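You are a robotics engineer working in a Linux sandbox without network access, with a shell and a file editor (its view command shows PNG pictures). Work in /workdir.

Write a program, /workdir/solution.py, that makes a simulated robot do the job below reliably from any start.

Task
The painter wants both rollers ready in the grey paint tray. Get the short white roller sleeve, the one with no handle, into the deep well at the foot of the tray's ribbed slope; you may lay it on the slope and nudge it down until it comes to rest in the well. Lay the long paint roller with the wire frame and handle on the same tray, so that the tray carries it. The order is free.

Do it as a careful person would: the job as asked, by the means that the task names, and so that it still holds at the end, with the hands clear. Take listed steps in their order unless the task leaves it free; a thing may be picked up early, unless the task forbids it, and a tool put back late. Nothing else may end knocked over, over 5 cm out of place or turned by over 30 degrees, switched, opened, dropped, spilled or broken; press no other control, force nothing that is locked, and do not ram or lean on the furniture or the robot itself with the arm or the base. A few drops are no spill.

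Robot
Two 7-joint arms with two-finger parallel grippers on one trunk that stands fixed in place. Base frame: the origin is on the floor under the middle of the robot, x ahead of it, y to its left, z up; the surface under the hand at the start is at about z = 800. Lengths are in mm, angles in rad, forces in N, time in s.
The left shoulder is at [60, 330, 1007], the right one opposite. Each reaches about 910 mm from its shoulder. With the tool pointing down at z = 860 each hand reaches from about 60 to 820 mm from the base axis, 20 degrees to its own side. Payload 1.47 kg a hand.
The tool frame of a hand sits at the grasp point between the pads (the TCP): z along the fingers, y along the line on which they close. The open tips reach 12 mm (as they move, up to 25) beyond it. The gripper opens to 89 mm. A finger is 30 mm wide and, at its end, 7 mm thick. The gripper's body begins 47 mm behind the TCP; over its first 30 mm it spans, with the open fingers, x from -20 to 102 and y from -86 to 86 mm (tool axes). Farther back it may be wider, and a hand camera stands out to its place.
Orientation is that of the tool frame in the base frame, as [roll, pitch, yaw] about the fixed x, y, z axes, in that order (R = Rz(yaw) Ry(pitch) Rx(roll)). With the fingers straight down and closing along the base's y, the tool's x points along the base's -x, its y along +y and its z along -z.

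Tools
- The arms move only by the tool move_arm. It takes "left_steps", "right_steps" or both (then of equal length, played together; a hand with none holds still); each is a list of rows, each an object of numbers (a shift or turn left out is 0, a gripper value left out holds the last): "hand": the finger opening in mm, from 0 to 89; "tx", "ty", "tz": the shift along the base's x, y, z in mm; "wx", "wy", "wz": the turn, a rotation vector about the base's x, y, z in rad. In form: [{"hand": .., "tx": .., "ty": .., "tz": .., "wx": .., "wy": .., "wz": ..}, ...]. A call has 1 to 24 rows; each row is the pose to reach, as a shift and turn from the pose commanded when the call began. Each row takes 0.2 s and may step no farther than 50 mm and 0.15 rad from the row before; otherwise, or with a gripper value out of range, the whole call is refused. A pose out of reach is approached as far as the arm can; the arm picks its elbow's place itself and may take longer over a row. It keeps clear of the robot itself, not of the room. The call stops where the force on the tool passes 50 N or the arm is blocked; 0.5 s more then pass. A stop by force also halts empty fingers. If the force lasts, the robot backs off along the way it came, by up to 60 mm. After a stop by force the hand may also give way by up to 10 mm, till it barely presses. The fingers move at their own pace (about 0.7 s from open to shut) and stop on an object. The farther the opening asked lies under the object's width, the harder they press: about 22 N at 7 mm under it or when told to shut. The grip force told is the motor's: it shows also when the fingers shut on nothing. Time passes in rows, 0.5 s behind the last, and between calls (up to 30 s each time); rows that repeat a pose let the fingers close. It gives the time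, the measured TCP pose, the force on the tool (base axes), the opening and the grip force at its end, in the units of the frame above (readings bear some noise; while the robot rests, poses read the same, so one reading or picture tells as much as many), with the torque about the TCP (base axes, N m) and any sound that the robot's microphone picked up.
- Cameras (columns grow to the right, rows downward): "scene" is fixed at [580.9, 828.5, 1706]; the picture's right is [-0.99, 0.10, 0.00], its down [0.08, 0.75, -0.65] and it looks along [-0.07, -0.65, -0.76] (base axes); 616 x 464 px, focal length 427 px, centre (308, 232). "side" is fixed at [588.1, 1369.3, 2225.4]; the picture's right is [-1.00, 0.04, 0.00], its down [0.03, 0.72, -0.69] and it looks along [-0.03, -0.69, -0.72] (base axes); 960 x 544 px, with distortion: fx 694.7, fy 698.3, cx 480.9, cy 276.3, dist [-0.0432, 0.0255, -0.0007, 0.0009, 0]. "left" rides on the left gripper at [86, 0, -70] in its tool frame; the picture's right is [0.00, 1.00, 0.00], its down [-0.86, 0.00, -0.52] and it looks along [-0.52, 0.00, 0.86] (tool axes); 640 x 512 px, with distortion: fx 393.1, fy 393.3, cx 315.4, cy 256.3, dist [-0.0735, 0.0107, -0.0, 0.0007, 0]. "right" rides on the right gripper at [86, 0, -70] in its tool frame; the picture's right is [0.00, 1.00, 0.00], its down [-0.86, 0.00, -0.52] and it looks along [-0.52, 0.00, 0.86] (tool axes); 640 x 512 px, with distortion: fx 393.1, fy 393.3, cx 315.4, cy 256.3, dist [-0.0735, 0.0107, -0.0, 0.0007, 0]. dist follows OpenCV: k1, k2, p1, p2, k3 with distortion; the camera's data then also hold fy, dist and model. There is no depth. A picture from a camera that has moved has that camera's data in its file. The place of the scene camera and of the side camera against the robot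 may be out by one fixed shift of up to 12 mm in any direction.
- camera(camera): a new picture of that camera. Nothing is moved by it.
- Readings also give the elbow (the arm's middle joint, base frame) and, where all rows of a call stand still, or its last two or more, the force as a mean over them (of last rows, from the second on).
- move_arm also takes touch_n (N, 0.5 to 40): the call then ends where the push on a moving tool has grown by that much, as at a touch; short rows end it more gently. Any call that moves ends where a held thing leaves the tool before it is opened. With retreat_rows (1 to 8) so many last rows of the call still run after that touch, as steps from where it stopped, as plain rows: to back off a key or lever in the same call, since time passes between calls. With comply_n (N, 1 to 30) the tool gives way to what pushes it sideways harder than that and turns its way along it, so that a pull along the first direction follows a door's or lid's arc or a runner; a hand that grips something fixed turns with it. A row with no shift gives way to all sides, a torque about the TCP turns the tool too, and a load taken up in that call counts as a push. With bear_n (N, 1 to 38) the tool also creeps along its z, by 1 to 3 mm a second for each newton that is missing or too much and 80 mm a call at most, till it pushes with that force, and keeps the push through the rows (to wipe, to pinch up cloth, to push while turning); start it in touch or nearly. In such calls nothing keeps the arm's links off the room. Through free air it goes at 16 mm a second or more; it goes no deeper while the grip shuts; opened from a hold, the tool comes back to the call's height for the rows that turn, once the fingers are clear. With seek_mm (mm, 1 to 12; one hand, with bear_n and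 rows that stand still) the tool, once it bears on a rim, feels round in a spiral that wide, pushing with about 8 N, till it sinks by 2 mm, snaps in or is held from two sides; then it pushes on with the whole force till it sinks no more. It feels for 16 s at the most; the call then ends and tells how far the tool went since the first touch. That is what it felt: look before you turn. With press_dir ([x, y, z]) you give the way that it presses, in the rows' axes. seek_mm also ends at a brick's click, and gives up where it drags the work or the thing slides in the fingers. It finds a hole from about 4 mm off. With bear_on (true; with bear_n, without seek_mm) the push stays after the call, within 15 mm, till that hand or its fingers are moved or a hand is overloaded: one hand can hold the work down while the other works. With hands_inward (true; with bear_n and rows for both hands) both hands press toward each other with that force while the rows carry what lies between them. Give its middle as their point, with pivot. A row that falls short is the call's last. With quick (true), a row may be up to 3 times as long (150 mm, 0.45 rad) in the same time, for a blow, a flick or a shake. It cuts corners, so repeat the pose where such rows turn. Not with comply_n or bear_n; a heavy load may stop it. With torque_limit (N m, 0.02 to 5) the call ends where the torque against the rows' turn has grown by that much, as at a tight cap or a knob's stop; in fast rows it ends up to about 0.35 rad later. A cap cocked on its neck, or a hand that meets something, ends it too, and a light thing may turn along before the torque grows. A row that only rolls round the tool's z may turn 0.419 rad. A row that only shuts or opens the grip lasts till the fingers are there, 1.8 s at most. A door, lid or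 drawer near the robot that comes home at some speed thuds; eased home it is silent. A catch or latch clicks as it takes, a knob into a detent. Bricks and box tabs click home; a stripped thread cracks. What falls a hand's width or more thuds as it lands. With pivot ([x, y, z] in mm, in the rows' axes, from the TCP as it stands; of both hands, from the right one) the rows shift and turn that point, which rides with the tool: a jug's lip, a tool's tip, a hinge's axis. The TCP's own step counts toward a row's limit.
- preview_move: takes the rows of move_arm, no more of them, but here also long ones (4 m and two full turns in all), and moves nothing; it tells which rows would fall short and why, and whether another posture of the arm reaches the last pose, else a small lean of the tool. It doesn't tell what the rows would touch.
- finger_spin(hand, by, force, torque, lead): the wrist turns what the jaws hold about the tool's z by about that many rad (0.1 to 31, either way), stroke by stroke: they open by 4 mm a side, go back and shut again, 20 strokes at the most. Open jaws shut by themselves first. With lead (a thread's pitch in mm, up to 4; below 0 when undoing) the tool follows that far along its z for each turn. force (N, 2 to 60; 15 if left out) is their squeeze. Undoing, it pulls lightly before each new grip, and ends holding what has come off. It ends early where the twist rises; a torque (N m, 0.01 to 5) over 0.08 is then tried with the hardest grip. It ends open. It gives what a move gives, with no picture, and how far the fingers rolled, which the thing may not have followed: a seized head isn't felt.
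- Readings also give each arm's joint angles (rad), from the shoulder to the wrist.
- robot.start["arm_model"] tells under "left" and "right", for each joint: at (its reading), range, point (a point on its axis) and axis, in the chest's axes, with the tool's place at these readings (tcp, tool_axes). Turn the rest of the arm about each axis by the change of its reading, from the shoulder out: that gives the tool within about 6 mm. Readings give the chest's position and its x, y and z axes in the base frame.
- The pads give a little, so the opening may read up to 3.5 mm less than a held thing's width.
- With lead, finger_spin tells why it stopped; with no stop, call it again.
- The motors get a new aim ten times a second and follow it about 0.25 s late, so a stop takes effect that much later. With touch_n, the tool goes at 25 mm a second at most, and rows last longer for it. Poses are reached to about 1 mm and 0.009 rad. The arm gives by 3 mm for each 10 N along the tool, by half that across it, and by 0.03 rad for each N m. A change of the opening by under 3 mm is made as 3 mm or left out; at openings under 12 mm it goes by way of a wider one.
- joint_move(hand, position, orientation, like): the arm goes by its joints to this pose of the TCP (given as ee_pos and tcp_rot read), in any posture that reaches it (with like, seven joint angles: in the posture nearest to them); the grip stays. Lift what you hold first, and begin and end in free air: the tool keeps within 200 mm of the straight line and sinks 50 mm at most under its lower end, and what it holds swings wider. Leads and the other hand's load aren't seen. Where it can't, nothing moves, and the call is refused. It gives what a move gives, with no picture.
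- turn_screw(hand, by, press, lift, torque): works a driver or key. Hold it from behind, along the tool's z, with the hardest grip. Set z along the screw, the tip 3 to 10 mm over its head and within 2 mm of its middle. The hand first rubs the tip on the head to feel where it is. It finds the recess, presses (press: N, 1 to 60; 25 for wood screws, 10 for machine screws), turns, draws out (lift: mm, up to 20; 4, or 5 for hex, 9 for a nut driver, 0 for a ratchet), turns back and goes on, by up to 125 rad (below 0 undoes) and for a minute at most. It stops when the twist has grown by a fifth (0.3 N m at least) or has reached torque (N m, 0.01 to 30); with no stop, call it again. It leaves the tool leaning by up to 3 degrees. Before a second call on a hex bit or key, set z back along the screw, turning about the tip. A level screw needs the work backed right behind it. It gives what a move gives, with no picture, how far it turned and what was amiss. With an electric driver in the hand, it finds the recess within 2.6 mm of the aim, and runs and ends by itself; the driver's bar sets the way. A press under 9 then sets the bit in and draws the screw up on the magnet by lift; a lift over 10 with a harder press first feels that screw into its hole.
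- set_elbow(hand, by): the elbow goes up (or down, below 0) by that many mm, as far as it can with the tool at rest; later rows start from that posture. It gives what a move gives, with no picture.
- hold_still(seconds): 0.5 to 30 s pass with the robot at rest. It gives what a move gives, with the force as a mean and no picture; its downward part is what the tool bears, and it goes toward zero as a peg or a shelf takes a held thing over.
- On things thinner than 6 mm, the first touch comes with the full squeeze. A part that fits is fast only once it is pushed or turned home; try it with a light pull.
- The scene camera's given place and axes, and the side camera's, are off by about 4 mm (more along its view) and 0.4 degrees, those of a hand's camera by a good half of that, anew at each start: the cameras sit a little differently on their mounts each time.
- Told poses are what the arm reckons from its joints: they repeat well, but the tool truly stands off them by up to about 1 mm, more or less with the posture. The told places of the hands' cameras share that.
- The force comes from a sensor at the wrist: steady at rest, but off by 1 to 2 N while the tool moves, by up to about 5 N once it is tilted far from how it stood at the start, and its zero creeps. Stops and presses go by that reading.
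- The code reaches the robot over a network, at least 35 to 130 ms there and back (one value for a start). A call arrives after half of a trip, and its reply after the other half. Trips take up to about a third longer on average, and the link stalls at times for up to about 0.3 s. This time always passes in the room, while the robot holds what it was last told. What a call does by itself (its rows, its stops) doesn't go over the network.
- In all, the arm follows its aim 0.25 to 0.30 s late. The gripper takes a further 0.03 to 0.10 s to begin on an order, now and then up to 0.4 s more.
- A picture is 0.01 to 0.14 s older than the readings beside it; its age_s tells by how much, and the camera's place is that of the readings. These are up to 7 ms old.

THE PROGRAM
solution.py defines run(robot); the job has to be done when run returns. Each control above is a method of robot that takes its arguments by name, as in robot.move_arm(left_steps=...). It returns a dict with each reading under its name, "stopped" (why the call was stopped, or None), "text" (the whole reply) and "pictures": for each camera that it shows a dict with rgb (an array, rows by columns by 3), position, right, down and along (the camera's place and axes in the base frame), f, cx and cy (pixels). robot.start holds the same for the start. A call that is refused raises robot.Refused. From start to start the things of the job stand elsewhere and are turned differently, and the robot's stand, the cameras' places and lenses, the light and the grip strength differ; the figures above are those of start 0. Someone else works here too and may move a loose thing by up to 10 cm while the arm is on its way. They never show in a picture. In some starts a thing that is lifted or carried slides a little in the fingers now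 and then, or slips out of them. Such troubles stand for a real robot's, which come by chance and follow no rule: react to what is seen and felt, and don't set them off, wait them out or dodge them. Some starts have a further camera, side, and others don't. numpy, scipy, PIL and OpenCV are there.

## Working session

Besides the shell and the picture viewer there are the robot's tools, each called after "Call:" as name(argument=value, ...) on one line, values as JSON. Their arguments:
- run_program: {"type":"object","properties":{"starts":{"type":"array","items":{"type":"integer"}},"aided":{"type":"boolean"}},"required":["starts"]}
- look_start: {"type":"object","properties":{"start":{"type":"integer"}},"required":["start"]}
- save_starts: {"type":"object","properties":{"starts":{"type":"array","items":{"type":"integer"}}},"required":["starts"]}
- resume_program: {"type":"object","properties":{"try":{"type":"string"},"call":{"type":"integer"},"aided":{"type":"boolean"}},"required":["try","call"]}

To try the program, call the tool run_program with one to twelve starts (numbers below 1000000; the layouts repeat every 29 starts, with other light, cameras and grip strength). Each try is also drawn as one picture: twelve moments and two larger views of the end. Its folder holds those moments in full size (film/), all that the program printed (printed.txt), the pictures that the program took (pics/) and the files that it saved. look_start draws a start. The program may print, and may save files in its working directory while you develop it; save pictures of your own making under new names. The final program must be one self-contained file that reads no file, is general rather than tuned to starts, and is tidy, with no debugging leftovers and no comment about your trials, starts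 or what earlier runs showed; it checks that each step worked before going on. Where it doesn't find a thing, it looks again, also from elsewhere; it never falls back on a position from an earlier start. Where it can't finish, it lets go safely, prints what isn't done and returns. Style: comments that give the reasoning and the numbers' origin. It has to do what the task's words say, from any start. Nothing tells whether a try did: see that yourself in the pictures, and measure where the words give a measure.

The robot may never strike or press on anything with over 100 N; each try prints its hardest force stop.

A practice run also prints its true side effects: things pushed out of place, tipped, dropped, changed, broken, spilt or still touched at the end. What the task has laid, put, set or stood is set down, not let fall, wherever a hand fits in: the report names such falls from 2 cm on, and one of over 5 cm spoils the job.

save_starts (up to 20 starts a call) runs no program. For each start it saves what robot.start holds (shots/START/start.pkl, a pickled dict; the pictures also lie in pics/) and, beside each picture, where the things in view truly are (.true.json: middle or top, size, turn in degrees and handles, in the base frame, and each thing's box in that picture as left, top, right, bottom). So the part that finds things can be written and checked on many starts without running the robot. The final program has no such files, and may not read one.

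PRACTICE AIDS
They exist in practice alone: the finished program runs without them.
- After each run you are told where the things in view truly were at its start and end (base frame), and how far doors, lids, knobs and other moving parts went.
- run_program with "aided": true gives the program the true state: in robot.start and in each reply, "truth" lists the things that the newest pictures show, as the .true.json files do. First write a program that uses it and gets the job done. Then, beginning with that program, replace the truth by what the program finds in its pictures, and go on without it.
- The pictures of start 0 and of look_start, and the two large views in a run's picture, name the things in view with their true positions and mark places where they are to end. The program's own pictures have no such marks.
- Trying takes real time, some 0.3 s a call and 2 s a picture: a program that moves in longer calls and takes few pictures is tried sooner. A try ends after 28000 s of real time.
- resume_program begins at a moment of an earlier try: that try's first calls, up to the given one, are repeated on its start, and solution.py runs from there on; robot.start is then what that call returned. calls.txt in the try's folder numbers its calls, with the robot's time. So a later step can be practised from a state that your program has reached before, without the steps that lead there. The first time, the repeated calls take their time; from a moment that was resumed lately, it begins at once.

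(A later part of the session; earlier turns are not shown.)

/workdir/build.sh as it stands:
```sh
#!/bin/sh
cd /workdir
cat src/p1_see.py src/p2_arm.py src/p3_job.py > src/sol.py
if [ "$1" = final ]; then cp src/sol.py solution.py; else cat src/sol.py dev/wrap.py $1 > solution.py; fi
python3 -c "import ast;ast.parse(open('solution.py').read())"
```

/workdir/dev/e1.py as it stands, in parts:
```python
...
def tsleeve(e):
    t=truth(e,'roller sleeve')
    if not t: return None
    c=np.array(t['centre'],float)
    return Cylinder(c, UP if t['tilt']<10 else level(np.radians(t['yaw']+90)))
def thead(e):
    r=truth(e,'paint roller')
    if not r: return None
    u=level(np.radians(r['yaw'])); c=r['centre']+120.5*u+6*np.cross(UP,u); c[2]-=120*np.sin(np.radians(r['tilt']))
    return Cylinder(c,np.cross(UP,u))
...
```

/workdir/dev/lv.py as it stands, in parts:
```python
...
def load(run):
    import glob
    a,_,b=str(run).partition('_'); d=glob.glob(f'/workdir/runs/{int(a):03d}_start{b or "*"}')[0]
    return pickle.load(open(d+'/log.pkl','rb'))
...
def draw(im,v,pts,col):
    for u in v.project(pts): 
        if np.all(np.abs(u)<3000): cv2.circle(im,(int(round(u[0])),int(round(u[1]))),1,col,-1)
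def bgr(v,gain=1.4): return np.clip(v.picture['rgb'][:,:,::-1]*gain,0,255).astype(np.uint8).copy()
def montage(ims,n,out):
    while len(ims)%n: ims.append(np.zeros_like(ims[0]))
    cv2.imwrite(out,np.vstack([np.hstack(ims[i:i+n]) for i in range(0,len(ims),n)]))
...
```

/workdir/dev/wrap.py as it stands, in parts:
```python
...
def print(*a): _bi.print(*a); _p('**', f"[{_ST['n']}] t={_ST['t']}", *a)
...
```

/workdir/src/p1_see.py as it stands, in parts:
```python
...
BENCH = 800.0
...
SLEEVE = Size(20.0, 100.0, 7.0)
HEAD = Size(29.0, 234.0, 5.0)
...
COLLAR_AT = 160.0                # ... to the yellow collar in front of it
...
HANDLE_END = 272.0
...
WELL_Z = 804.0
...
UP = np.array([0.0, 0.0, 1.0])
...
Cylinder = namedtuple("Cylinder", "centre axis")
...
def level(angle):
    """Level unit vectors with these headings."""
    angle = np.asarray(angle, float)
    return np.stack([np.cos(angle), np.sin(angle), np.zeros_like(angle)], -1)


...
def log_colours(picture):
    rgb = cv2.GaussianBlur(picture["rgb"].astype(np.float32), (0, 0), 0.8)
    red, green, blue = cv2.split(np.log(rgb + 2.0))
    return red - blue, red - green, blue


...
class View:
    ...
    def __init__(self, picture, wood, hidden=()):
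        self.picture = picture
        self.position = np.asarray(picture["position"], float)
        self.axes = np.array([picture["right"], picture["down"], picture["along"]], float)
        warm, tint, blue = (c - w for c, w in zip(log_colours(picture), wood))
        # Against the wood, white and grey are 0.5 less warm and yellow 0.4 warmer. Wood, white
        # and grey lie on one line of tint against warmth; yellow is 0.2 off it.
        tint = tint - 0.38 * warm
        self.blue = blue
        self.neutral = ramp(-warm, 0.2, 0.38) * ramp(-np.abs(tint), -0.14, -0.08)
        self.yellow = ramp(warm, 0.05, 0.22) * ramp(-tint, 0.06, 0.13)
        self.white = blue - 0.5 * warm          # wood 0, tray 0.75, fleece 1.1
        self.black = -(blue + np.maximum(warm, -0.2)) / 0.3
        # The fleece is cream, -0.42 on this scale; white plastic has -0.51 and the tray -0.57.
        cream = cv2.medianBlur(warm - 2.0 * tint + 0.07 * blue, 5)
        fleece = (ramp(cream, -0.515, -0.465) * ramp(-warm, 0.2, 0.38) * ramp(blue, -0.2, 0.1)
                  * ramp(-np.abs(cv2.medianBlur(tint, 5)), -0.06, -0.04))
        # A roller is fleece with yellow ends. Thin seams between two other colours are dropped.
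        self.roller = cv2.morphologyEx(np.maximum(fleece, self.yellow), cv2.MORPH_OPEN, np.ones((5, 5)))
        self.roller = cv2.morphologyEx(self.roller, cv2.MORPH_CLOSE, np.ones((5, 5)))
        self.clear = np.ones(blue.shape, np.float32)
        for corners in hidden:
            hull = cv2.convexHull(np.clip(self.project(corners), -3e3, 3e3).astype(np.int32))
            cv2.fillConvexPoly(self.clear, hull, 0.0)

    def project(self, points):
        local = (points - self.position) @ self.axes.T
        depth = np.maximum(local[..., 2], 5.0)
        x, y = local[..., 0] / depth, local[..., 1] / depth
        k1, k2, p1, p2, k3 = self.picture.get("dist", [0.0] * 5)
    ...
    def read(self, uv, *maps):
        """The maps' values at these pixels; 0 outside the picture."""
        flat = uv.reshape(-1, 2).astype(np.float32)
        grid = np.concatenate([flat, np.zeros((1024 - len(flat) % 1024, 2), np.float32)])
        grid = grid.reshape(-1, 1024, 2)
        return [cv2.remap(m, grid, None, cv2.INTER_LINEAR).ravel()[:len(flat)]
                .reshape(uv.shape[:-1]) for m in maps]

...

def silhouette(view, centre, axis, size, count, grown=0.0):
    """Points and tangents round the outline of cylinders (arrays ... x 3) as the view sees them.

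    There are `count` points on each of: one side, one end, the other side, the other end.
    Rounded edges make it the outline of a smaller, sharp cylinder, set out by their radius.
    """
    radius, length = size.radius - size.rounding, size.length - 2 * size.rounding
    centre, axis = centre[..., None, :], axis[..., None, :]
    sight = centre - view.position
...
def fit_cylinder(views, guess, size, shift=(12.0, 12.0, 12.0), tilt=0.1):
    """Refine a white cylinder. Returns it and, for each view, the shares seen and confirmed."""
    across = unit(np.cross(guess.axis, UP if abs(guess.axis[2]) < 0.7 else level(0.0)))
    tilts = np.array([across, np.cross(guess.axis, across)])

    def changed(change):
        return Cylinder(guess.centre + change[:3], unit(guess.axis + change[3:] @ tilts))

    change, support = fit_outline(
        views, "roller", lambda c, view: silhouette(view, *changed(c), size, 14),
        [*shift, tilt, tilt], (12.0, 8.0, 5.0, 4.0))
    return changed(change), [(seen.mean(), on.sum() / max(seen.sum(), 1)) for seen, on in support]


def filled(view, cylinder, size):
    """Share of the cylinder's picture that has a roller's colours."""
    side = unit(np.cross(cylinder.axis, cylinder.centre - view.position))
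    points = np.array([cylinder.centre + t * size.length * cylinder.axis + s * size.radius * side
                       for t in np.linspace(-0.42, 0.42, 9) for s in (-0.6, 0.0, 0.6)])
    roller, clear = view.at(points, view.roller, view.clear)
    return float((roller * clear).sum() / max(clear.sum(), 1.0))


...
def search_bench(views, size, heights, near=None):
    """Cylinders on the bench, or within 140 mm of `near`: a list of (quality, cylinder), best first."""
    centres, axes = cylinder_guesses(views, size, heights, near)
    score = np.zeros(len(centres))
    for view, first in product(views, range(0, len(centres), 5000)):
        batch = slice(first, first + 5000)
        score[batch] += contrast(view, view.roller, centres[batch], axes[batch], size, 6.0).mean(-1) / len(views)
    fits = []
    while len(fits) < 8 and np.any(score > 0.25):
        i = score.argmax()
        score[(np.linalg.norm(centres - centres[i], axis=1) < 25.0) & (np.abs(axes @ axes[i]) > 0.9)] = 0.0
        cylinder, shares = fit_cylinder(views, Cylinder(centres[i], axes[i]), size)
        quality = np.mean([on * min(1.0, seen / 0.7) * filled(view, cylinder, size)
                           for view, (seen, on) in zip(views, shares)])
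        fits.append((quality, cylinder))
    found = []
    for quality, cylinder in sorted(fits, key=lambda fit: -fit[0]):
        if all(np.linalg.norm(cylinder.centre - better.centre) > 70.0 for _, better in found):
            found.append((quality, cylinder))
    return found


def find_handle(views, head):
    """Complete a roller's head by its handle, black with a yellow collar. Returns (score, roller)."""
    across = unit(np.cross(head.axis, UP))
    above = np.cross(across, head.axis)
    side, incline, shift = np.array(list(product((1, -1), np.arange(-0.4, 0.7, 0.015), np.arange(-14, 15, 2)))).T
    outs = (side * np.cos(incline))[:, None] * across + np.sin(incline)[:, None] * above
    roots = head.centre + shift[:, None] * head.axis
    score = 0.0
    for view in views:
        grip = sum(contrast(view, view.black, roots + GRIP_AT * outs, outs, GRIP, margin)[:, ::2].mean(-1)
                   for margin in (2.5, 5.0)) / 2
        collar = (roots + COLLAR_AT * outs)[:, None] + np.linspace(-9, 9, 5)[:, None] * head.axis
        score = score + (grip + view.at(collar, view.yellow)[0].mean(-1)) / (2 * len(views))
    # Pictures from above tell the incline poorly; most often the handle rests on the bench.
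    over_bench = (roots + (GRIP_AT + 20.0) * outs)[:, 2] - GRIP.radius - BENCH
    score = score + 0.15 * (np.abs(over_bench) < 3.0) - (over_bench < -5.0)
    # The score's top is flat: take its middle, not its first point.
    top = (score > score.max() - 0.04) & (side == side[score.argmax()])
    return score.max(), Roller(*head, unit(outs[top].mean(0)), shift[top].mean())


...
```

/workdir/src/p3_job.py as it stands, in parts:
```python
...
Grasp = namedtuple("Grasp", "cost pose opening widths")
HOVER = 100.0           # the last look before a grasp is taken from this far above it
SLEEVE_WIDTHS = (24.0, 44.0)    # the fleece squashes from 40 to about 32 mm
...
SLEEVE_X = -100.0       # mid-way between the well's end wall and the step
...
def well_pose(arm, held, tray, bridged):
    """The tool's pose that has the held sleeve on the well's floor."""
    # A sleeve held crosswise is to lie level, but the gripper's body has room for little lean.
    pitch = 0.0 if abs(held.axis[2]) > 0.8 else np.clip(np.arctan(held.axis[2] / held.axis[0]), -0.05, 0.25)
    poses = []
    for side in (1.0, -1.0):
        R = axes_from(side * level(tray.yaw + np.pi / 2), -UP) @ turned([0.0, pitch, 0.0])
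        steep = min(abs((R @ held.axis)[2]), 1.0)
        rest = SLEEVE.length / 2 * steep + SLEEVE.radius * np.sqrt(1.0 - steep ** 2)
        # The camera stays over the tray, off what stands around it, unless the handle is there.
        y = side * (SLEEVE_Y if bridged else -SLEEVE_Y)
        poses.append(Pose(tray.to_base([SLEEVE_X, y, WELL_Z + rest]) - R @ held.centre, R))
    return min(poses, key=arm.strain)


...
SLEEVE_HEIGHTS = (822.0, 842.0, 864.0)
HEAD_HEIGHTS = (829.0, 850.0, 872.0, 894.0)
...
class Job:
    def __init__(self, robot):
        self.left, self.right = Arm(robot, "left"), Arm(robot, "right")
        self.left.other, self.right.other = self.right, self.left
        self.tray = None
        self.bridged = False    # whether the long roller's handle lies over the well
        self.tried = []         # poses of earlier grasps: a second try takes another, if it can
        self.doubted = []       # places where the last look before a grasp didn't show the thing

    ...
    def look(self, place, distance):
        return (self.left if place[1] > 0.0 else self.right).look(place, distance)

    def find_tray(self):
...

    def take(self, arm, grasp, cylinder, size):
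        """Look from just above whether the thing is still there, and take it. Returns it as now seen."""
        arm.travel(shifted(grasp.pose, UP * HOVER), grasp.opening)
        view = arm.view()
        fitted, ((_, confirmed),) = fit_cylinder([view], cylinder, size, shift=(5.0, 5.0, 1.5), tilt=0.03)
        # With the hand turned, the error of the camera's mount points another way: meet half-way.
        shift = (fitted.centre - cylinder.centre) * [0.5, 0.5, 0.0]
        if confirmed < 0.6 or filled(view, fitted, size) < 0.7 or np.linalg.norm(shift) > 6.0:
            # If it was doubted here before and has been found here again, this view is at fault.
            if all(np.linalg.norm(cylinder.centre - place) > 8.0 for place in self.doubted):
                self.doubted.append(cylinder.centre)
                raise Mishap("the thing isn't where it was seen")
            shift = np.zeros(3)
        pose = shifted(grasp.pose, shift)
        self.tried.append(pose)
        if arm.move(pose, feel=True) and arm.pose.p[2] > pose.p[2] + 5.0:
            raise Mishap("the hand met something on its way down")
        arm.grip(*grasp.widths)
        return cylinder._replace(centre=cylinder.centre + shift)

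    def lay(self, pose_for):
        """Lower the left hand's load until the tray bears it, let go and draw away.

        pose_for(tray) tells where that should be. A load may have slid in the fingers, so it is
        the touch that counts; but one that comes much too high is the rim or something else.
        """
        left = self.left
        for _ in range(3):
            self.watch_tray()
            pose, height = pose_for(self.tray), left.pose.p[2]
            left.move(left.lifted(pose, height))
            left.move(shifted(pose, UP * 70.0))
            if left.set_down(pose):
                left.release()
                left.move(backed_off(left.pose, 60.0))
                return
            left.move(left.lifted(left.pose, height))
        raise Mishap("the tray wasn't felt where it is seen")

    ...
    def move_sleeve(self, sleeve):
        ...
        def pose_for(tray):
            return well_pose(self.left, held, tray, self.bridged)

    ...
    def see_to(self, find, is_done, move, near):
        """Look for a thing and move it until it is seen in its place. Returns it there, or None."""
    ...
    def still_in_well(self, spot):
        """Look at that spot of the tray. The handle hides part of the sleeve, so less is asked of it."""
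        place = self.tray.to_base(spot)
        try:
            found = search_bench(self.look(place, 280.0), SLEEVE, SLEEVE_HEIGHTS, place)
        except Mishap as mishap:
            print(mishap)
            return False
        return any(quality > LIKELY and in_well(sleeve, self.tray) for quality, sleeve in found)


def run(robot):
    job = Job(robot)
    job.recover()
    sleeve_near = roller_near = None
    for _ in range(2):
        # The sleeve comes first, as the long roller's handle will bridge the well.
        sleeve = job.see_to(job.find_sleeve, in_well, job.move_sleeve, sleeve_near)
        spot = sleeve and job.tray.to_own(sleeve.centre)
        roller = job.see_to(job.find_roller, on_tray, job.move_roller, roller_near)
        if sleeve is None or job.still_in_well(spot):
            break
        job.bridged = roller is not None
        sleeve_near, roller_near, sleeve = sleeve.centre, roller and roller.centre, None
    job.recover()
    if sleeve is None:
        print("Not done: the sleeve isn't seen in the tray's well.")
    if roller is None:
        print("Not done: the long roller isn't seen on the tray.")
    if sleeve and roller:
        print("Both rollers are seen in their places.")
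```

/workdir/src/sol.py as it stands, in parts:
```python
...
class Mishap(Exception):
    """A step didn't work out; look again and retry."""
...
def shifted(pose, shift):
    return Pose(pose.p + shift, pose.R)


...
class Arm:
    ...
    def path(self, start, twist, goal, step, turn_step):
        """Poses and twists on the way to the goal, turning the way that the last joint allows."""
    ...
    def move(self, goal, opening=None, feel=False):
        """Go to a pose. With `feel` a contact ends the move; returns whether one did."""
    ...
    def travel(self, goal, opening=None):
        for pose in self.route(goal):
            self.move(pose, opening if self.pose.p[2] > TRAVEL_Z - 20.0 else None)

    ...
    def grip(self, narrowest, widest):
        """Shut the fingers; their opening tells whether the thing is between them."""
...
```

View /tmp/a.png

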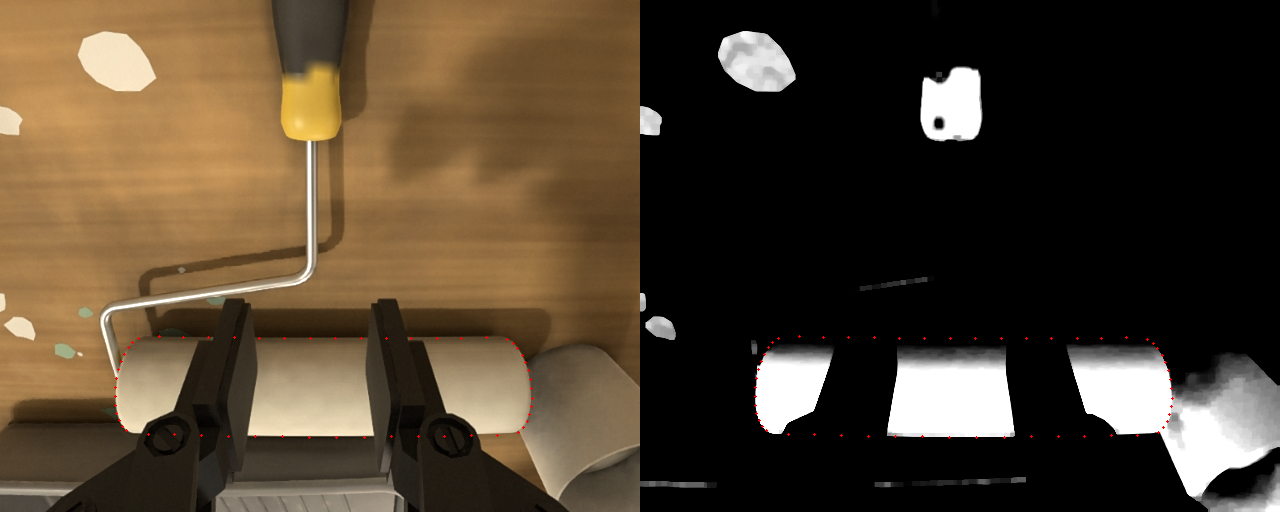

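```bash
cd /workdir && python3 - <<'EOF'
p='src/p1_see.py'; s=open(p).read()
s=s.replace('''    """Refine a white cylinder. Returns it and, for each view, the shares seen and confirmed."""''','''    """Refine a white cylinder. Returns it and, for each view, its outline's seen and confirmed points."""''')
s=s.replace('''    return changed(change), [(seen.mean(), on.sum() / max(seen.sum(), 1)) for seen, on in support]
''','''    return changed(change), support
''')
s=s.replace('''        cylinder, shares = fit_cylinder(views, Cylinder(centres[i], axes[i]), size)
        quality = np.mean([on * min(1.0, seen / 0.7) * filled(view, cylinder, size)
                           for view, (seen, on) in zip(views, shares)])
''','''        cylinder, support = fit_cylinder(views, Cylinder(centres[i], axes[i]), size)
        quality = np.mean([on.mean() / max(seen.mean(), 0.7) * filled(view, cylinder, size)
                           for view, (seen, on) in zip(views, support)])
''')
s=s.replace('''    """Share of the cylinder's picture that has a roller's colours."""''','''    """Share of the cylinder's picture that has a roller's colours, as far as it is in view."""''')
s=s.replace('''    return float((roller * clear).sum() / max(clear.sum(), 1.0))
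''','''    return float(((roller * clear).sum() + 0.1) / (clear.sum() + 0.1))


def seen_again(view, cylinder, size):
    """The cylinder as one close picture shows it, or None if it has gone.

    Shade may blur a part of its outline, but of those in view a side and an end must be there.
    """
    fitted, ((seen, on),) = fit_cylinder([view], cylinder, size, shift=(5.0, 5.0, 1.5), tilt=0.03)
    seen, on = (points.reshape(2, 2, -1).sum(-1) for points in (seen, on))
    in_view = seen >= 5
    missing = in_view.any(axis=0) & ~(in_view & (on >= 0.5 * seen)).any(axis=0)
    if missing.any() or filled(view, fitted, size) < 0.6 or np.linalg.norm(fitted.centre - cylinder.centre) > 12.0:
        return None
    return fitted
''')
open(p,'w').write(s)
p='src/p3_job.py'; s=open(p).read()
old=s[s.index('    def take(self'):s.index('    def lay(self')]
new='''    def take(self, arm, grasp, cylinder, size):
        """Go down on a thing, looking whether it is still there, and grip it. Returns it as last seen."""
        arm.travel(shifted(grasp.pose, UP * HOVER), grasp.opening)
        # If it was missed here before and has been found here again, the close view is at fault.
        trusted = any(np.linalg.norm(cylinder.centre - place) < 8.0 for place in self.missed)
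        shift = np.zeros(3)
        for height in (HOVER / 2, 0.0):
            seen = seen_again(arm.view(), cylinder, size)
            if seen:
                # With the hand turned, the error of the camera's mount points another way: meet half-way.
                shift = (seen.centre - cylinder.centre) * [0.5, 0.5, 0.0]
            elif not trusted:
                self.missed.append(cylinder.centre)
                raise Mishap("the thing isn't where it was seen")
            pose = shifted(grasp.pose, shift + UP * height)
            if arm.move(pose, feel=True) and arm.pose.p[2] > pose.p[2] + 5.0:
                self.tried.append(grasp.pose)
                raise Mishap("the hand met something on its way down")
        self.tried.append(grasp.pose)
        arm.grip(*grasp.widths)
        return cylinder._replace(centre=cylinder.centre + shift)

'''
s=s.replace(old,new)
s=s.replace("self.doubted = []       #","self.missed = []        #")
s=s.replace("# the last look before a grasp is taken from this far above it","# the hand comes down on a thing from this far above it")
open(p,'w').write(s)
EOF
./build.sh
cat > dev/e6.py <<'EOF'
import sys, re, glob; sys.path.insert(0,'/workdir/dev')
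from lv import *
from e1 import tsleeve, thead
rng=np.random.default_rng(0)
for run in sys.argv[1:]:
    L=load(run); out=[]
    for i,e in enumerate(L):
        if e['pic']['position'][2]>1110 or e['pic']['along'][2]>-0.45: continue
        v=view(e)
        for nm,T,size in (('s',tsleeve(e),SLEEVE),('h',thead(e),HEAD)):
            if T is None or np.linalg.norm(T.centre-v.position)>(245 if nm=='s' else 290): continue
            if nm=='s' and abs(e['pic']['position'][2]-1100)<8 and T.centre[2]<830: continue
            ok=sum(seen_again(v,Cylinder(T.centre+rng.normal(0,2.5,3),T.axis),size) is not None for _ in range(10))
            miss=[]
            for k in range(40):
                d=level(rng.uniform(0,6.3)) if k%2 or abs(T.axis[2])>.5 else T.axis*rng.choice([-1,1]); r=rng.uniform(20,100)
                if seen_again(v,Cylinder(T.centre+d*r,T.axis),size) is not None: miss.append(int(r))
            out.append(f'V{i}{nm} ok{ok} miss{miss}')
    print(run,*out)
EOF
python3 dev/e6.py 11_9 11_15 11_10 11_12 11_13 11_18 11_2 11_3 10_0 10_9 9_14 9_7 9_4 9_20
```

```text
11_9 V5s ok10 miss[] V17h ok9 miss[] V23h ok10 miss[] V30h ok10 miss[32, 39, 21, 98, 48, 23, 95, 57, 86, 33]
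11_15 V5s ok10 miss[] V16h ok10 miss[] V23h ok10 miss[26, 52, 25, 50, 43, 22, 46, 78, 31, 78, 38, 80, 21, 29, 69, 41]
11_10 V5s ok10 miss[] V16h ok10 miss[] V23h ok10 miss[28, 41, 21, 21, 41, 23, 34, 25, 40]
11_12 V5s ok10 miss[] V17h ok10 miss[] V24h ok10 miss[62, 28, 31, 65, 80, 66, 49, 65, 57, 27, 32, 29, 23, 78, 50, 51, 31]
11_13 V5s ok10 miss[] V16h ok10 miss[] V23h ok10 miss[67, 96, 59, 43, 52, 55, 91]
11_18 V5s ok10 miss[] V17h ok0 miss[] V23h ok2 miss[80] V30h ok10 miss[77, 27, 54, 35, 50, 37, 93, 35]
11_2 V5s ok10 miss[] V16h ok10 miss[] V23h ok10 miss[44, 37, 64, 66, 25, 32, 62, 65, 34, 74, 62, 21, 27, 86]
11_3 V5s ok10 miss[] V16h ok10 miss[] V23h ok10 miss[59, 48, 25, 63, 32, 48, 52, 25, 70, 73, 68, 34, 74, 32, 31]
10_0 V5s ok10 miss[] V16h ok10 miss[75, 87, 85] V23h ok10 miss[32, 28, 94, 25, 53, 25, 97, 55, 82]
10_9 V5s ok10 miss[] V17h ok10 miss[] V23h ok10 miss[] V29h ok10 miss[] V35h ok10 miss[] V41h ok10 miss[] V47h ok10 miss[] V53h ok10 miss[] V59h ok10 miss[]
9_14 V23h ok10 miss[] V30s ok10 miss[] V31s ok0 miss[53, 31] V34s ok0 miss[85, 96, 75, 86, 95] V44h ok10 miss[90, 93, 98, 95, 87] V56h ok10 miss[84, 54, 65, 96, 97, 70, 96, 91, 76, 39, 87, 66, 62, 88]
9_7 V5s ok10 miss[] V22s ok10 miss[] V24s ok10 miss[] V34h ok10 miss[] V44h ok10 miss[40, 29, 46, 37, 65, 72] V48h ok10 miss[26, 47, 21, 55, 59, 76, 44, 84]
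9_4 V5s ok10 miss[] V6s ok0 miss[81] V9s ok10 miss[96, 81] V15s ok10 miss[] V25h ok10 miss[] V35h ok10 miss[60, 64, 62, 70, 71]
9_20 V11s ok10 miss[] V12s ok0 miss[82] V15s ok10 miss[68, 73, 87, 61, 79] V25h ok10 miss[]
```

```bash
cd /workdir && cat > /tmp/t.py <<'EOF'
import sys; sys.path.insert(0,'/workdir/dev')
from lv import *
from e1 import thead
L=load('11_18'); e=L[17]; v=view(e)
w,t,b=(c-w for c,w in zip(log_colours(v.picture),e['wood'])); t=t-0.38*w
for y in list(range(325,372,4))+[400,430]: print(y,[f'{w[y,x]:.2f}/{t[y,x]:.2f}/{b[y,x]:.2f}/{v.roller[y,x]:.2f}' for x in (170,310,480)])
fitted, ((seen, on),) = fit_cylinder([v], thead(e), HEAD, shift=(5.0, 5.0, 1.5), tilt=0.03)
print(seen.reshape(4,-1).sum(1), on.reshape(4,-1).sum(1), filled(v,fitted,HEAD))
EOF
python3 /tmp/t.py
```

```text
325 ['0.24/-0.03/-1.36/0.00', '0.29/-0.04/-1.35/0.00', '0.21/-0.03/-1.10/0.00']
329 ['-0.32/-0.12/-0.90/0.00', '0.36/-0.05/-1.58/0.00', '0.30/-0.05/-1.44/0.00']
333 ['-0.38/-0.16/-1.06/0.00', '0.45/-0.06/-1.86/0.00', '0.35/-0.07/-1.70/0.00']
337 ['-0.19/-0.03/-0.65/0.00', '0.04/-0.03/-1.01/0.00', '-0.15/0.00/-0.51/0.00']
341 ['-0.14/-0.00/-0.35/0.00', '-0.14/-0.00/-0.35/0.00', '-0.14/-0.01/-0.31/0.00']
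345 ['-0.25/0.00/-0.07/0.10', '-0.20/0.00/-0.12/0.00', '-0.23/0.00/-0.01/0.10']
349 ['-0.27/0.00/-0.02/0.23', '-0.24/-0.00/0.03/0.15', '-0.26/-0.00/0.11/0.24']
353 ['-0.29/0.01/0.09/0.45', '-0.24/0.01/0.06/0.19', '-0.26/0.01/0.12/0.33']
357 ['-0.32/-0.00/0.15/0.63', '-0.26/-0.00/0.11/0.34', '-0.28/0.00/0.18/0.49']
361 ['-0.35/-0.00/0.26/0.82', '-0.30/-0.01/0.22/0.56', '-0.33/0.00/0.27/0.67']
365 ['-0.38/-0.00/0.40/0.98', '-0.34/-0.00/0.34/0.80', '-0.35/-0.00/0.34/0.84']
369 ['-0.40/-0.00/0.44/1.00', '-0.39/-0.00/0.43/1.00', '-0.38/-0.01/0.40/0.97']
400 ['-0.48/-0.01/0.79/1.00', '-0.49/-0.01/0.78/1.00', '-0.47/-0.01/0.72/1.00']
430 ['-0.29/-0.01/-1.14/0.00', '-0.53/-0.00/1.01/1.00', '-0.53/0.00/0.97/1.00']
[ 7 14  4 12] [0 7 4 9] 0.7602472901344299
```

```bash
cd /workdir && python3 - <<'EOF'
p='src/p1_see.py'; s=open(p).read()
s=s.replace('''    in_view = seen >= 5
    missing = in_view.any(axis=0) & ~(in_view & (on >= 0.5 * seen)).any(axis=0)
''','''    missing = (seen >= 5).any(axis=0) & (on < np.maximum(0.5 * seen, 2)).all(axis=0)
''')
open(p,'w').write(s)
EOF
./build.sh; python3 dev/e6.py 11_18 11_9 10_0 9_14 | cut -c1-200
R="11_9 11_15 11_10 11_12 11_13 11_18 11_2 11_3 10_0 9_14 9_7 9_4 9_20"
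(python3 dev/e1.py s $R > /tmp/s_old.txt; python3 dev/e1.py h $R > /tmp/h_old.txt); cat /tmp/s_old.txt /tmp/h_old.txt | sed -E 's/\[[-0-9,]+\]a[0-9.]+//g' | cut -c1-250
```

```text
11_18 V5s ok10 miss[] V17h ok10 miss[] V23h ok10 miss[68] V30h ok10 miss[77, 68, 25, 77, 39, 21, 79, 48, 54, 23, 74, 93, 33, 96]
11_9 V5s ok10 miss[] V17h ok10 miss[] V23h ok10 miss[] V30h ok10 miss[48, 49, 77, 26, 49, 46, 40]
10_0 V5s ok10 miss[] V16h ok10 miss[74, 86, 74, 87] V23h ok10 miss[88, 89, 27, 36, 48, 29, 21]
9_14 V23h ok10 miss[] V30s ok10 miss[] V31s ok0 miss[99, 49, 28] V34s ok0 miss[93, 82, 91, 93] V44h ok10 miss[65, 58, 87] V56h ok10 miss[55, 81, 58, 41, 66, 78, 88, 91, 46, 43, 93]
11_9 0:1.00(F0.53) 2c:1.00(F0.32) 7:1.00(F0.56) 9c:0.99 12:(F0.48) 14:0.90(F0.45) 18:0.93(F0.47) 20:0.92(F0.48) 25:0.72(F0.48) 27:0.81(F0.46) 30c:0.80
11_15 0:1.00(F0.47) 2c:1.00 7:1.00 9c:1.00 12:(F0.54) 14:(F0.48) 18:0.80(F0.46) 20:0.78(F0.45) 23c:0.80
11_10 0:1.00(F0.46) 2c:1.00(F0.38) 7:1.00 9c:1.00 12:(F0.49) 14:(F0.48) 18:0.70(F0.47) 20:0.67(F0.46) 23c:0.51(F0.63)
11_12 0:1.00(F0.55) 2c:0.99 7:1.00(F0.53) 9c:1.00 12:0.77(F0.50) 14:0.84(F0.37) 19:0.82(F0.46) 21:0.82(F0.46) 24c:0.82
11_13 0:1.00(F0.41) 2c:1.00 7:1.00 9c:1.00 12:(F0.48) 14:(F0.47) 18:0.87(F0.47) 20:0.89(F0.48) 23c:0.68(F0.32)
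11_18 0:1.00(F0.35) 2c:1.00(F0.48) 7:1.00(F0.40) 9c:1.00 12:(F0.47) 14:0.57(F0.47) 18:0.68(F0.47) 20:0.55(F0.47) 25:0.73(F0.46) 27:0.78(F0.47) 30c:0.67(F0.32)
11_2 0:0.99(F0.41) 2c:1.00(F0.36) 7:1.00 9c:1.00 12:(F0.48) 14:(F0.48) 18:0.79(F0.46) 20:0.82(F0.47) 23c:0.73(F0.32)
11_3 0:1.00(F0.41) 2c:1.00 7:1.00(F0.42) 9c:1.00 12:(F0.48) 14:(F0.49) 18:0.76(F0.48) 20:0.83(F0.49) 23c:0.65(F0.33)
10_0 0:0.96(F0.47) 2c:0.98(F0.30) 7:0.99(F0.45) 9c:0.99 12:0.75(F0.46) 14:(F0.46) 18:0.79(F0.47) 20:0.87(F0.46) 23c:0.79(F0.33)
9_14 0:1.00(F0.52) 2c: 4c: 6:(F0.54) 8c:(F0.36) 10c:(F0.50) 12: 14c: 16c: 18:(F0.47) 20c:(F0.46) 22c:(F0.43) 24:0.71(F0.44) 26c:1.00(F0.39) 35:1.00 37c:0.99 40:(F0.49) 42:(F0.49) 46:(F0.33) 48:(F0.53) 50:0.71(F0.57) 53:0.73(F0.51) 55c:0.60(F0.53)
9_7 0:1.00(F0.50) 2c:1.00(F0.39) 6:0.70(F0.53) 8c: 10c: 12:(F0.51) 14c: 16c: 18:1.00(F0.51) 20c:1.00(F0.35) 25:1.00 27c:0.99 30:(F0.49) 32:(F0.46) 36: 38:0.79(F0.53) 41:0.63(F0.46) 43c:0.74 46:0.76(F0.48) 48c:0.81(F0.32)
9_4 0:1.00(F0.50) 2c:1.00(F0.38) 10:1.00(F0.43) 12c:1.00 16:1.00(F0.43) 18c:0.99 21:(F0.66) 23:(F0.48) 27:0.56(F0.47) 29:0.90(F0.47) 32:0.76(F0.49) 34c:0.86(F0.63)
9_20 0:1.00(F0.33) 2c: 4c:(F0.33) 6:(F0.57) 8c:1.00(F0.34) 16:1.00 18c:1.00 21:(F0.47) 23:(F0.47) 27:0.36(F0.46) 29:0.83(F0.47) 32:0.82(F0.48) 34c:0.76(F0.48) 37:0.80(F0.50) 39c:0.78(F0.48)
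close 0 stand 0 51 [ 0.1 -0.4  1.7] [3.6 2.  3.8]
close 0 stand 1 14 [1.  0.8 0.7] [2.3 2.1 1.5]
close 1 stand 0 29 [-0.   0.1 -0.6] [2.1 1.6 2.1]
close 1 stand 1 13 [1.2 0.5 0.9] [1.6 1.4 1.5]
11_9 0: 2c: 7:0.66 9c: 12:0.96 14:0.96 18:0.89 20:0.94 25:1.00 27:1.00 30c:0.32
11_15 0: 2c: 7: 9c: 12:0.97(F0.39) 14:0.99(F0.35) 18:1.00 20:0.99 23c:0.34
11_10 0: 2c: 7: 9c: 12:1.00 14:0.99 18:1.00 20:1.00 23c:0.47
11_12 0: 2c: 7:0.64 9c: 12:0.95 14:0.97 19:1.00 21:1.00(F0.32) 24c:0.54
11_13 0: 2c: 7: 9c: 12:0.92 14:0.95 18:1.00(F0.30) 20:1.00 23c:0.60
11_18 0: 2c: 7:0.49 9c: 12:0.91 14:0.92(F0.30) 18:0.92 20:0.92 25:1.00 27:1.00 30c:0.46
11_2 0: 2c: 7: 9c: 12:0.94 14:0.98(F0.37) 18:1.00 20:1.00 23c:0.57
11_3 0: 2c: 7: 9c: 12:0.96 14:0.96 18:1.00 20:1.00 23c:0.33
10_0 0: 2c: 7: 9c: 12:0.87 14:0.88 18:1.00 20:1.00(F0.31) 23c:0.43
9_14 0: 2c: 4c: 6: 8c: 10c: 12: 14c: 16c: 18:0.93 20c:0.97(F0.31) 22c:0.95(F0.31) 24: 26c: 35: 37c: 40:0.96 42:0.96 46:(F0.31) 48: 50:1.00 53:1.00 55c:0.47
9_7 0: 2c: 6: 8c: 10c: 12: 14c: 16c: 18: 20c: 25: 27c: 30:0.95 32:0.97 36: 38:1.00 41:1.00 43c:0.32 46:1.00(F0.35) 48c:0.37
9_4 0: 2c: 10: 12c: 16: 18c: 21:0.97 23:0.92 27:0.70 29:1.00 32:1.00 34c:0.69
9_20 0: 2c: 4c: 6: 8c: 16: 18c: 21:0.95 23:0.90 27:0.82 29:1.00 32:0.98 34c:0.84 37:1.00 39c:0.88
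close 0 stand 0 63 [0.1 0.8 1.4] [1.8 2.5 2.6]
close 1 stand 0 5 [0.5 2.6 0.7] [2.  0.8 1.2]
```

```bash
cd /workdir && tail -4 runs/011_start10/dev.txt | cut -c1-200; cat > dev/e7.py <<'EOF'
import sys; sys.path.insert(0,'/workdir/dev')
from lv import *
L=load(sys.argv[1]); ids=list(map(int,sys.argv[3:]))
size=HEAD if sys.argv[2]=='h' else SLEEVE
vs=[view(L[i]) for i in ids]
f=search_bench(vs,size,HEAD_HEIGHTS if size is HEAD else SLEEVE_HEIGHTS)
print([(round(q,2),c.centre.round(),c.axis.round(2)) for q,c in f])
ims=[]
for v in vs:
    im=bgr(v); m=cv2.cvtColor((v.roller*255).astype(np.uint8),cv2.COLOR_GRAY2BGR)
    for (q,c),col in zip(f,[(0,0,255),(0,255,0),(255,0,0)]):
        for x in (im,m): draw(x,v,silhouette(v,*c,size,14)[0],col)
    ims+=[im,m]
montage(ims,2,'/tmp/a.png')
EOF
python3 dev/e7.py 11_10 s 23 24
```

```text
  find_handle [88] (0.72,([359,272,871],[1.0,0.05,-0.01],[-0.05,1.0,0.04],-5.50))
  search_tray [90] V22(0.91,Tray(355.5,340.8,-87.7)) local (0.89,Tray(355.5,340.9,-87.6))
  search_bench [94] (V23,V24) ((0.62,([268,436,797],[0.13,0.08,0.99]))) next ((0.50,[318,436,854]))
** [96] t=163.2 Both rollers are seen in their places.
[(np.float64(0.63), array([268., 435., 796.]), array([0.13, 0.08, 0.99])), (np.float64(0.51), array([318., 436., 852.]), array([ 0.01, -0.1 ,  1.  ])), (np.float64(0.4), array([428., 284., 869.]), array([ 1.  ,  0.03, -0.03])), (np.float64(0.3), array([346., 279., 867.]), array([1.  , 0.07, 0.02]))]
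```

View /tmp/a.png

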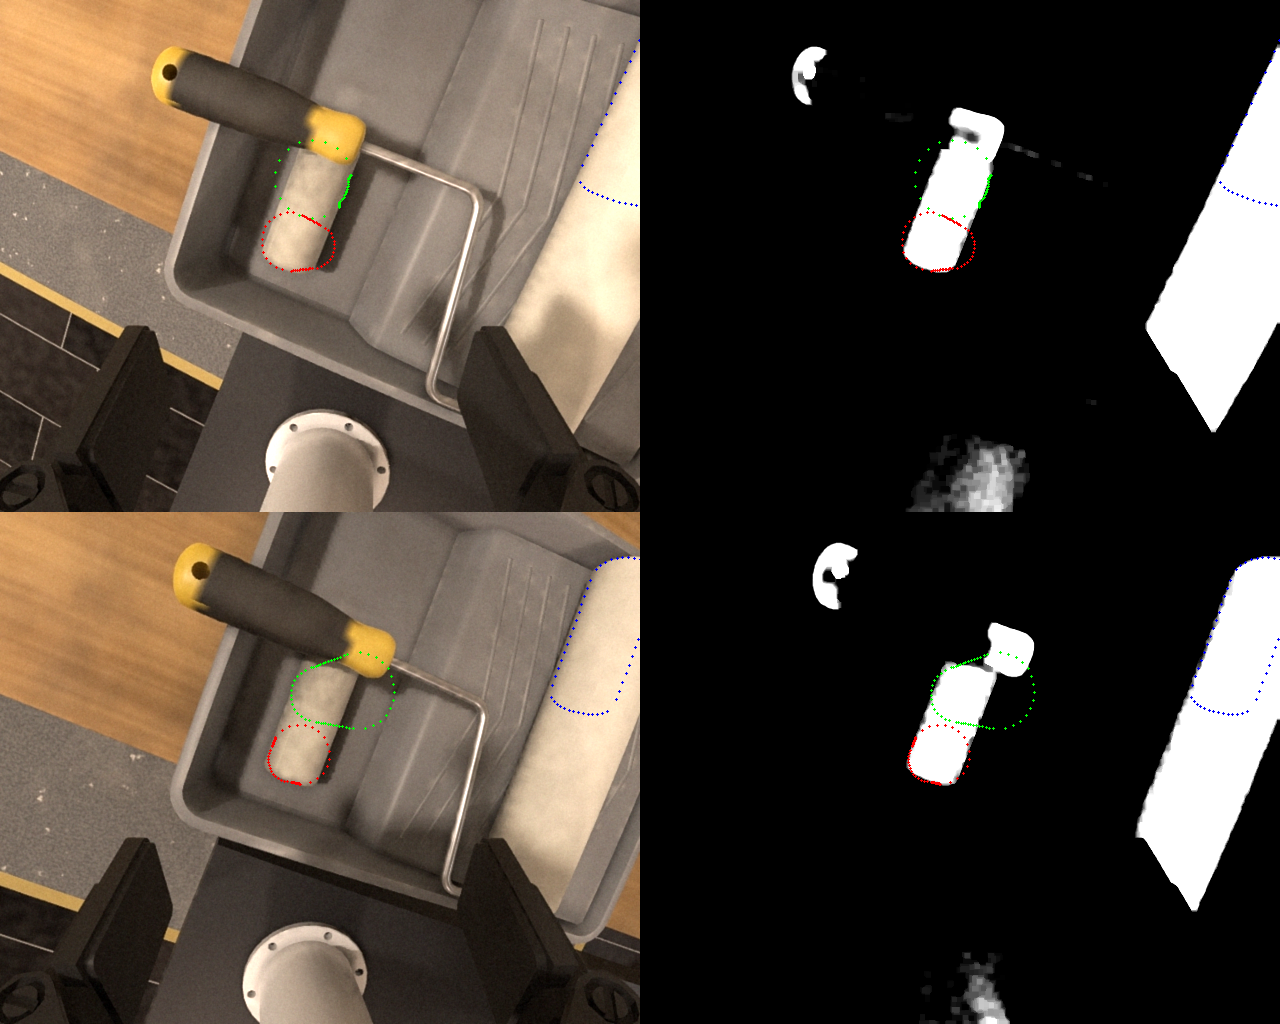

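```bash
cd /workdir && python3 - <<'EOF'
p='src/p1_see.py'; s=open(p).read()
s=s.replace('''        for corners in hidden:
            hull = cv2.convexHull(np.clip(self.project(corners), -3e3, 3e3).astype(np.int32))
            cv2.fillConvexPoly(self.clear, hull, 0.0)
''','''        for corners in hidden:
            self.hide(corners)

    def hide(self, corners):
        """Mark what lies behind a body with these corners as not seen."""
        hull = cv2.convexHull(np.clip(self.project(corners), -3e3, 3e3).astype(np.int32))
        cv2.fillConvexPoly(self.clear, hull, 0.0)
''')
s=s.replace('''def silhouette(view''','''def half_height(axis, size):
    """How far a cylinder with this axis reaches below its middle."""
    steep = min(abs(axis[2]), 1.0)
    return size.length / 2 * steep + size.radius * np.sqrt(1.0 - steep ** 2)


def silhouette(view''')
s=s.replace('''        fits.append((quality, cylinder))
''','''        if cylinder.centre[2] - half_height(cylinder.axis, size) > BENCH - 20.0:    # not a splash of paint
            fits.append((quality, cylinder))
''')
s=s.replace('''    while len(fits) < 8 and np.any(score > 0.25):
        i = score.argmax()
''','''    for _ in range(10):
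        if not np.any(score > 0.25):
            break
        i = score.argmax()
''')
s=s.replace('''def find_handle(views, head):''','''def handle_corners(roller):
    """Corners of a box round the roller's handle."""
    above = np.cross(roller.axis, roller.out)
    return np.array([roller.centre + along * roller.out + (roller.shift + side) * roller.axis + z * above
                     for along in (COLLAR_AT - 20.0, HANDLE_END) for side in (-16.0, 16.0) for z in (-10.0, 10.0)])


def find_handle(views, head):''')
open(p,'w').write(s)
p='src/p3_job.py'; s=open(p).read()
s=s.replace('''        steep = min(abs((R @ held.axis)[2]), 1.0)
        rest = SLEEVE.length / 2 * steep + SLEEVE.radius * np.sqrt(1.0 - steep ** 2)
''','''        z = WELL_Z + half_height(R @ held.axis, SLEEVE)
''').replace("[SLEEVE_X, y, WELL_Z + rest]","[SLEEVE_X, y, z]")
s=s.replace('''        self.bridged = False    # whether the long roller's handle lies over the well
''','''        self.bridge = None      # the long roller, once its handle lies over the well
''')
s=s.replace('''        return (self.left if place[1] > 0.0 else self.right).look(place, distance)
''','''        views = (self.left if place[1] > 0.0 else self.right).look(place, distance)
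        for view in views if self.bridge else ():
            view.hide(handle_corners(self.bridge))
        return views
''')
s=s.replace("well_pose(self.left, held, tray, self.bridged)","well_pose(self.left, held, tray, self.bridge is not None)")
s=s.replace('''        roller = job.see_to(job.find_roller, on_tray, job.move_roller, roller_near)
''','''        job.bridge = None
        roller = job.bridge = job.see_to(job.find_roller, on_tray, job.move_roller, roller_near)
''').replace('''        job.bridged = roller is not None
''','')
open(p,'w').write(s)
EOF
./build.sh
cat > dev/e8.py <<'EOF'
import sys; sys.path.insert(0,'/workdir/dev')
from lv import *
from e1 import tsleeve
ims=[]
for run in sys.argv[1:]:
    L=load(run); n=len(L)
    vs=[view(L[n-5]),view(L[n-4])]
    sc,r=find_handle(vs,search_bench(vs,HEAD,HEAD_HEIGHTS)[0][1])
    vs=[view(L[n-2]),view(L[n-1])]
    for v in vs: v.hide(handle_corners(r))
    T=tsleeve(L[-1]); f=search_bench(vs,SLEEVE,SLEEVE_HEIGHTS,T.centre)
    print(run,[(round(q,2),(c.centre-T.centre).round().tolist()) for q,c in f[:2]])
    v=vs[0]; im=bgr(v); cs,_=cv2.findContours((v.clear<0.5).astype(np.uint8),0,1); cv2.drawContours(im,cs,-1,(0,0,255),1)
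    draw(im,v,silhouette(v,*f[0][1],SLEEVE,14)[0],(0,255,0)); ims.append(cv2.resize(im,None,fx=.6,fy=.6,interpolation=cv2.INTER_AREA))
montage(ims,4,'/tmp/a.png')
EOF
python3 dev/e8.py 11_9 11_15 11_10 11_12 11_13 11_18 11_2 11_3 10_0 10_15
```

```text
11_9 [(np.float64(0.95), [-2.0, -1.0, 0.0])]
11_15 [(np.float64(0.96), [3.0, -0.0, -1.0])]
11_10 [(np.float64(0.94), [0.0, -0.0, -2.0])]
11_12 [(np.float64(1.0), [-1.0, 0.0, 1.0])]
11_13 [(np.float64(0.94), [-3.0, 2.0, -0.0])]
11_18 [(np.float64(0.97), [-0.0, 0.0, -0.0])]
11_2 [(np.float64(0.89), [0.0, 2.0, -1.0])]
11_3 [(np.float64(0.94), [0.0, 1.0, -0.0])]
10_0 [(np.float64(0.94), [2.0, -0.0, 1.0])]
10_15 [(np.float64(0.97), [3.0, -1.0, -3.0])]
```

View /tmp/a.png

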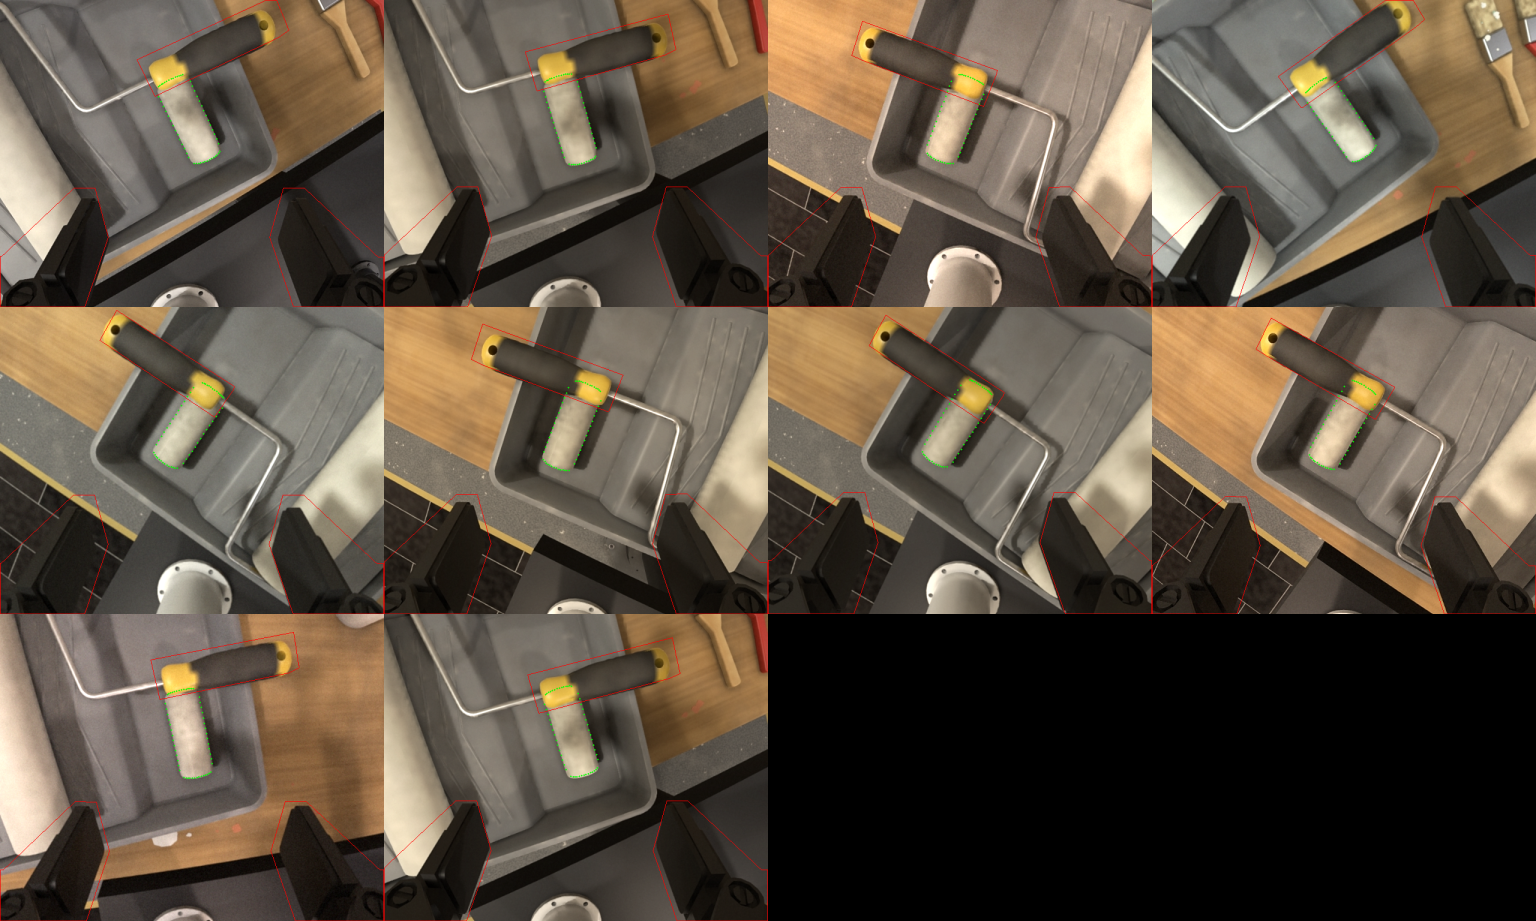

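```bash
cd /workdir && sed -i 's/        """Look at that spot of the tray. The handle hides part of the sleeve, so less is asked of it."""/        """Look at that spot of the tray, past the long roller'"'"'s handle."""/' src/p3_job.py && ./build.sh final && cp -r src src_v2 && python3 - <<'EOF'
import json,glob
for s in range(29):
    f=glob.glob(f'/workdir/shots/{s}/pics/*scene.true.json') or glob.glob(f'/workdir/shots/{s}/**/*scene*.true.json',recursive=True)
    d=json.load(open(f[0])); d=d if isinstance(d,list) else d.get('things',d)
    o={t['name']:t for t in d if 'centre' in t}
    print(s,*[f"{k.split()[-1]}{[int(c) for c in o[k]['centre'][:2]]}y{o[k]['yaw']:.0f}" for k in ('roller sleeve','paint tray','paint roller','primer pot','paint can') if k in o])
EOF
```

```text
0 sleeve[638, -399]y-119 tray[443, 411]y98 roller[793, 304]y-1 pot[590, 49]y-90
1 sleeve[683, -295]y-13 tray[430, 429]y-87 roller[784, 341]y-94 pot[590, 149]y-90 can[580, 690]y-90
2 sleeve[631, -385]y80 tray[347, 346]y-98 roller[750, 356]y-85 pot[590, 96]y-90 can[580, 640]y-90
3 sleeve[717, -313]y-102 tray[430, 435]y-87 roller[737, 438]y-90 pot[590, 155]y-90 can[580, 690]y-90
4 sleeve[642, -399]y-86 tray[351, 351]y-85 roller[703, 334]y-94 pot[540, 40]y-90
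5 sleeve[647, -499]y72 tray[401, 253]y-180 roller[757, 211]y-81 pot[590, -18]y-90
6 sleeve[690, -487]y73 tray[440, 350]y14 roller[800, 246]y-85 pot[640, -14]y-90
7 sleeve[663, -386]y-68 tray[342, 284]y86 roller[723, 324]y-59 pot[566, 40]y-90
8 sleeve[740, -418]y163 tray[462, 334]y-84 roller[863, 325]y-86 pot[640, 77]y-90 can[630, 640]y-90
9 sleeve[630, -448]y-11 tray[412, 268]y87 roller[758, 224]y-174 pot[590, 9]y-90
10 sleeve[642, -325]y-94 tray[355, 341]y-88 roller[803, 290]y-163 pot[561, 90]y-90 can[580, 690]y-90
11 sleeve[719, -323]y83 tray[432, 377]y177 roller[785, 384]y-77 pot[590, 154]y-90 can[580, 690]y-90
12 sleeve[721, -417]y-179 tray[432, 285]y103 roller[800, 228]y174 pot[590, 25]y-90
13 sleeve[722, -390]y-98 tray[342, 367]y-94 roller[795, 331]y-168 pot[590, 87]y-90 can[580, 640]y-90
14 sleeve[646, -511]y6 tray[353, 278]y-89 roller[750, 250]y-35 pot[537, -10]y-90 can[580, 590]y-90
15 sleeve[701, -401]y177 tray[413, 301]y84 roller[812, 326]y-84 pot[640, 58]y-90
16 sleeve[682, -377]y115 tray[385, 427]y2 roller[754, 414]y-68 pot[610, 90]y-90
17 sleeve[669, -381]y-25 tray[366, 369]y-78 roller[750, 344]y-85 pot[590, 84]y-90 can[580, 640]y-90
18 sleeve[720, -367]y-145 tray[439, 370]y-87 roller[755, 271]y180 pot[599, 90]y-90
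19 sleeve[679, -338]y70 tray[413, 297]y1 roller[798, 303]y-113 pot[564, 90]y-90
20 sleeve[683, -439]y10 tray[417, 368]y79 roller[739, 303]y92 pot[598, 40]y-90
21 sleeve[655, -355]y-173 tray[343, 377]y-86 roller[700, 355]y-61 pot[561, 90]y-90 can[580, 690]y-90
22 sleeve[656, -519]y-176 tray[386, 262]y-3 roller[805, 120]y-106 pot[590, -66]y-90
23 sleeve[671, -516]y-81 tray[377, 289]y168 roller[750, 228]y-85 pot[590, -32]y-90
24 sleeve[739, -368]y-118 tray[480, 329]y-87 roller[813, 333]y-84 pot[640, 49]y-90 can[630, 590]y-90
25 sleeve[674, -495]y-67 tray[386, 270]y-87 roller[795, 266]y-104 pot[546, -10]y-90 can[580, 590]y-90
26 sleeve[653, -374]y168 tray[430, 367]y-87 roller[791, 362]y-102 pot[590, 87]y-90 can[580, 640]y-90
27 sleeve[649, -392]y-25 tray[429, 291]y7 roller[773, 321]y-98 pot[553, 40]y-90
28 sleeve[693, -440]y83 tray[490, 299]y1 roller[830, 330]y-82 pot[618, 40]y-90
```

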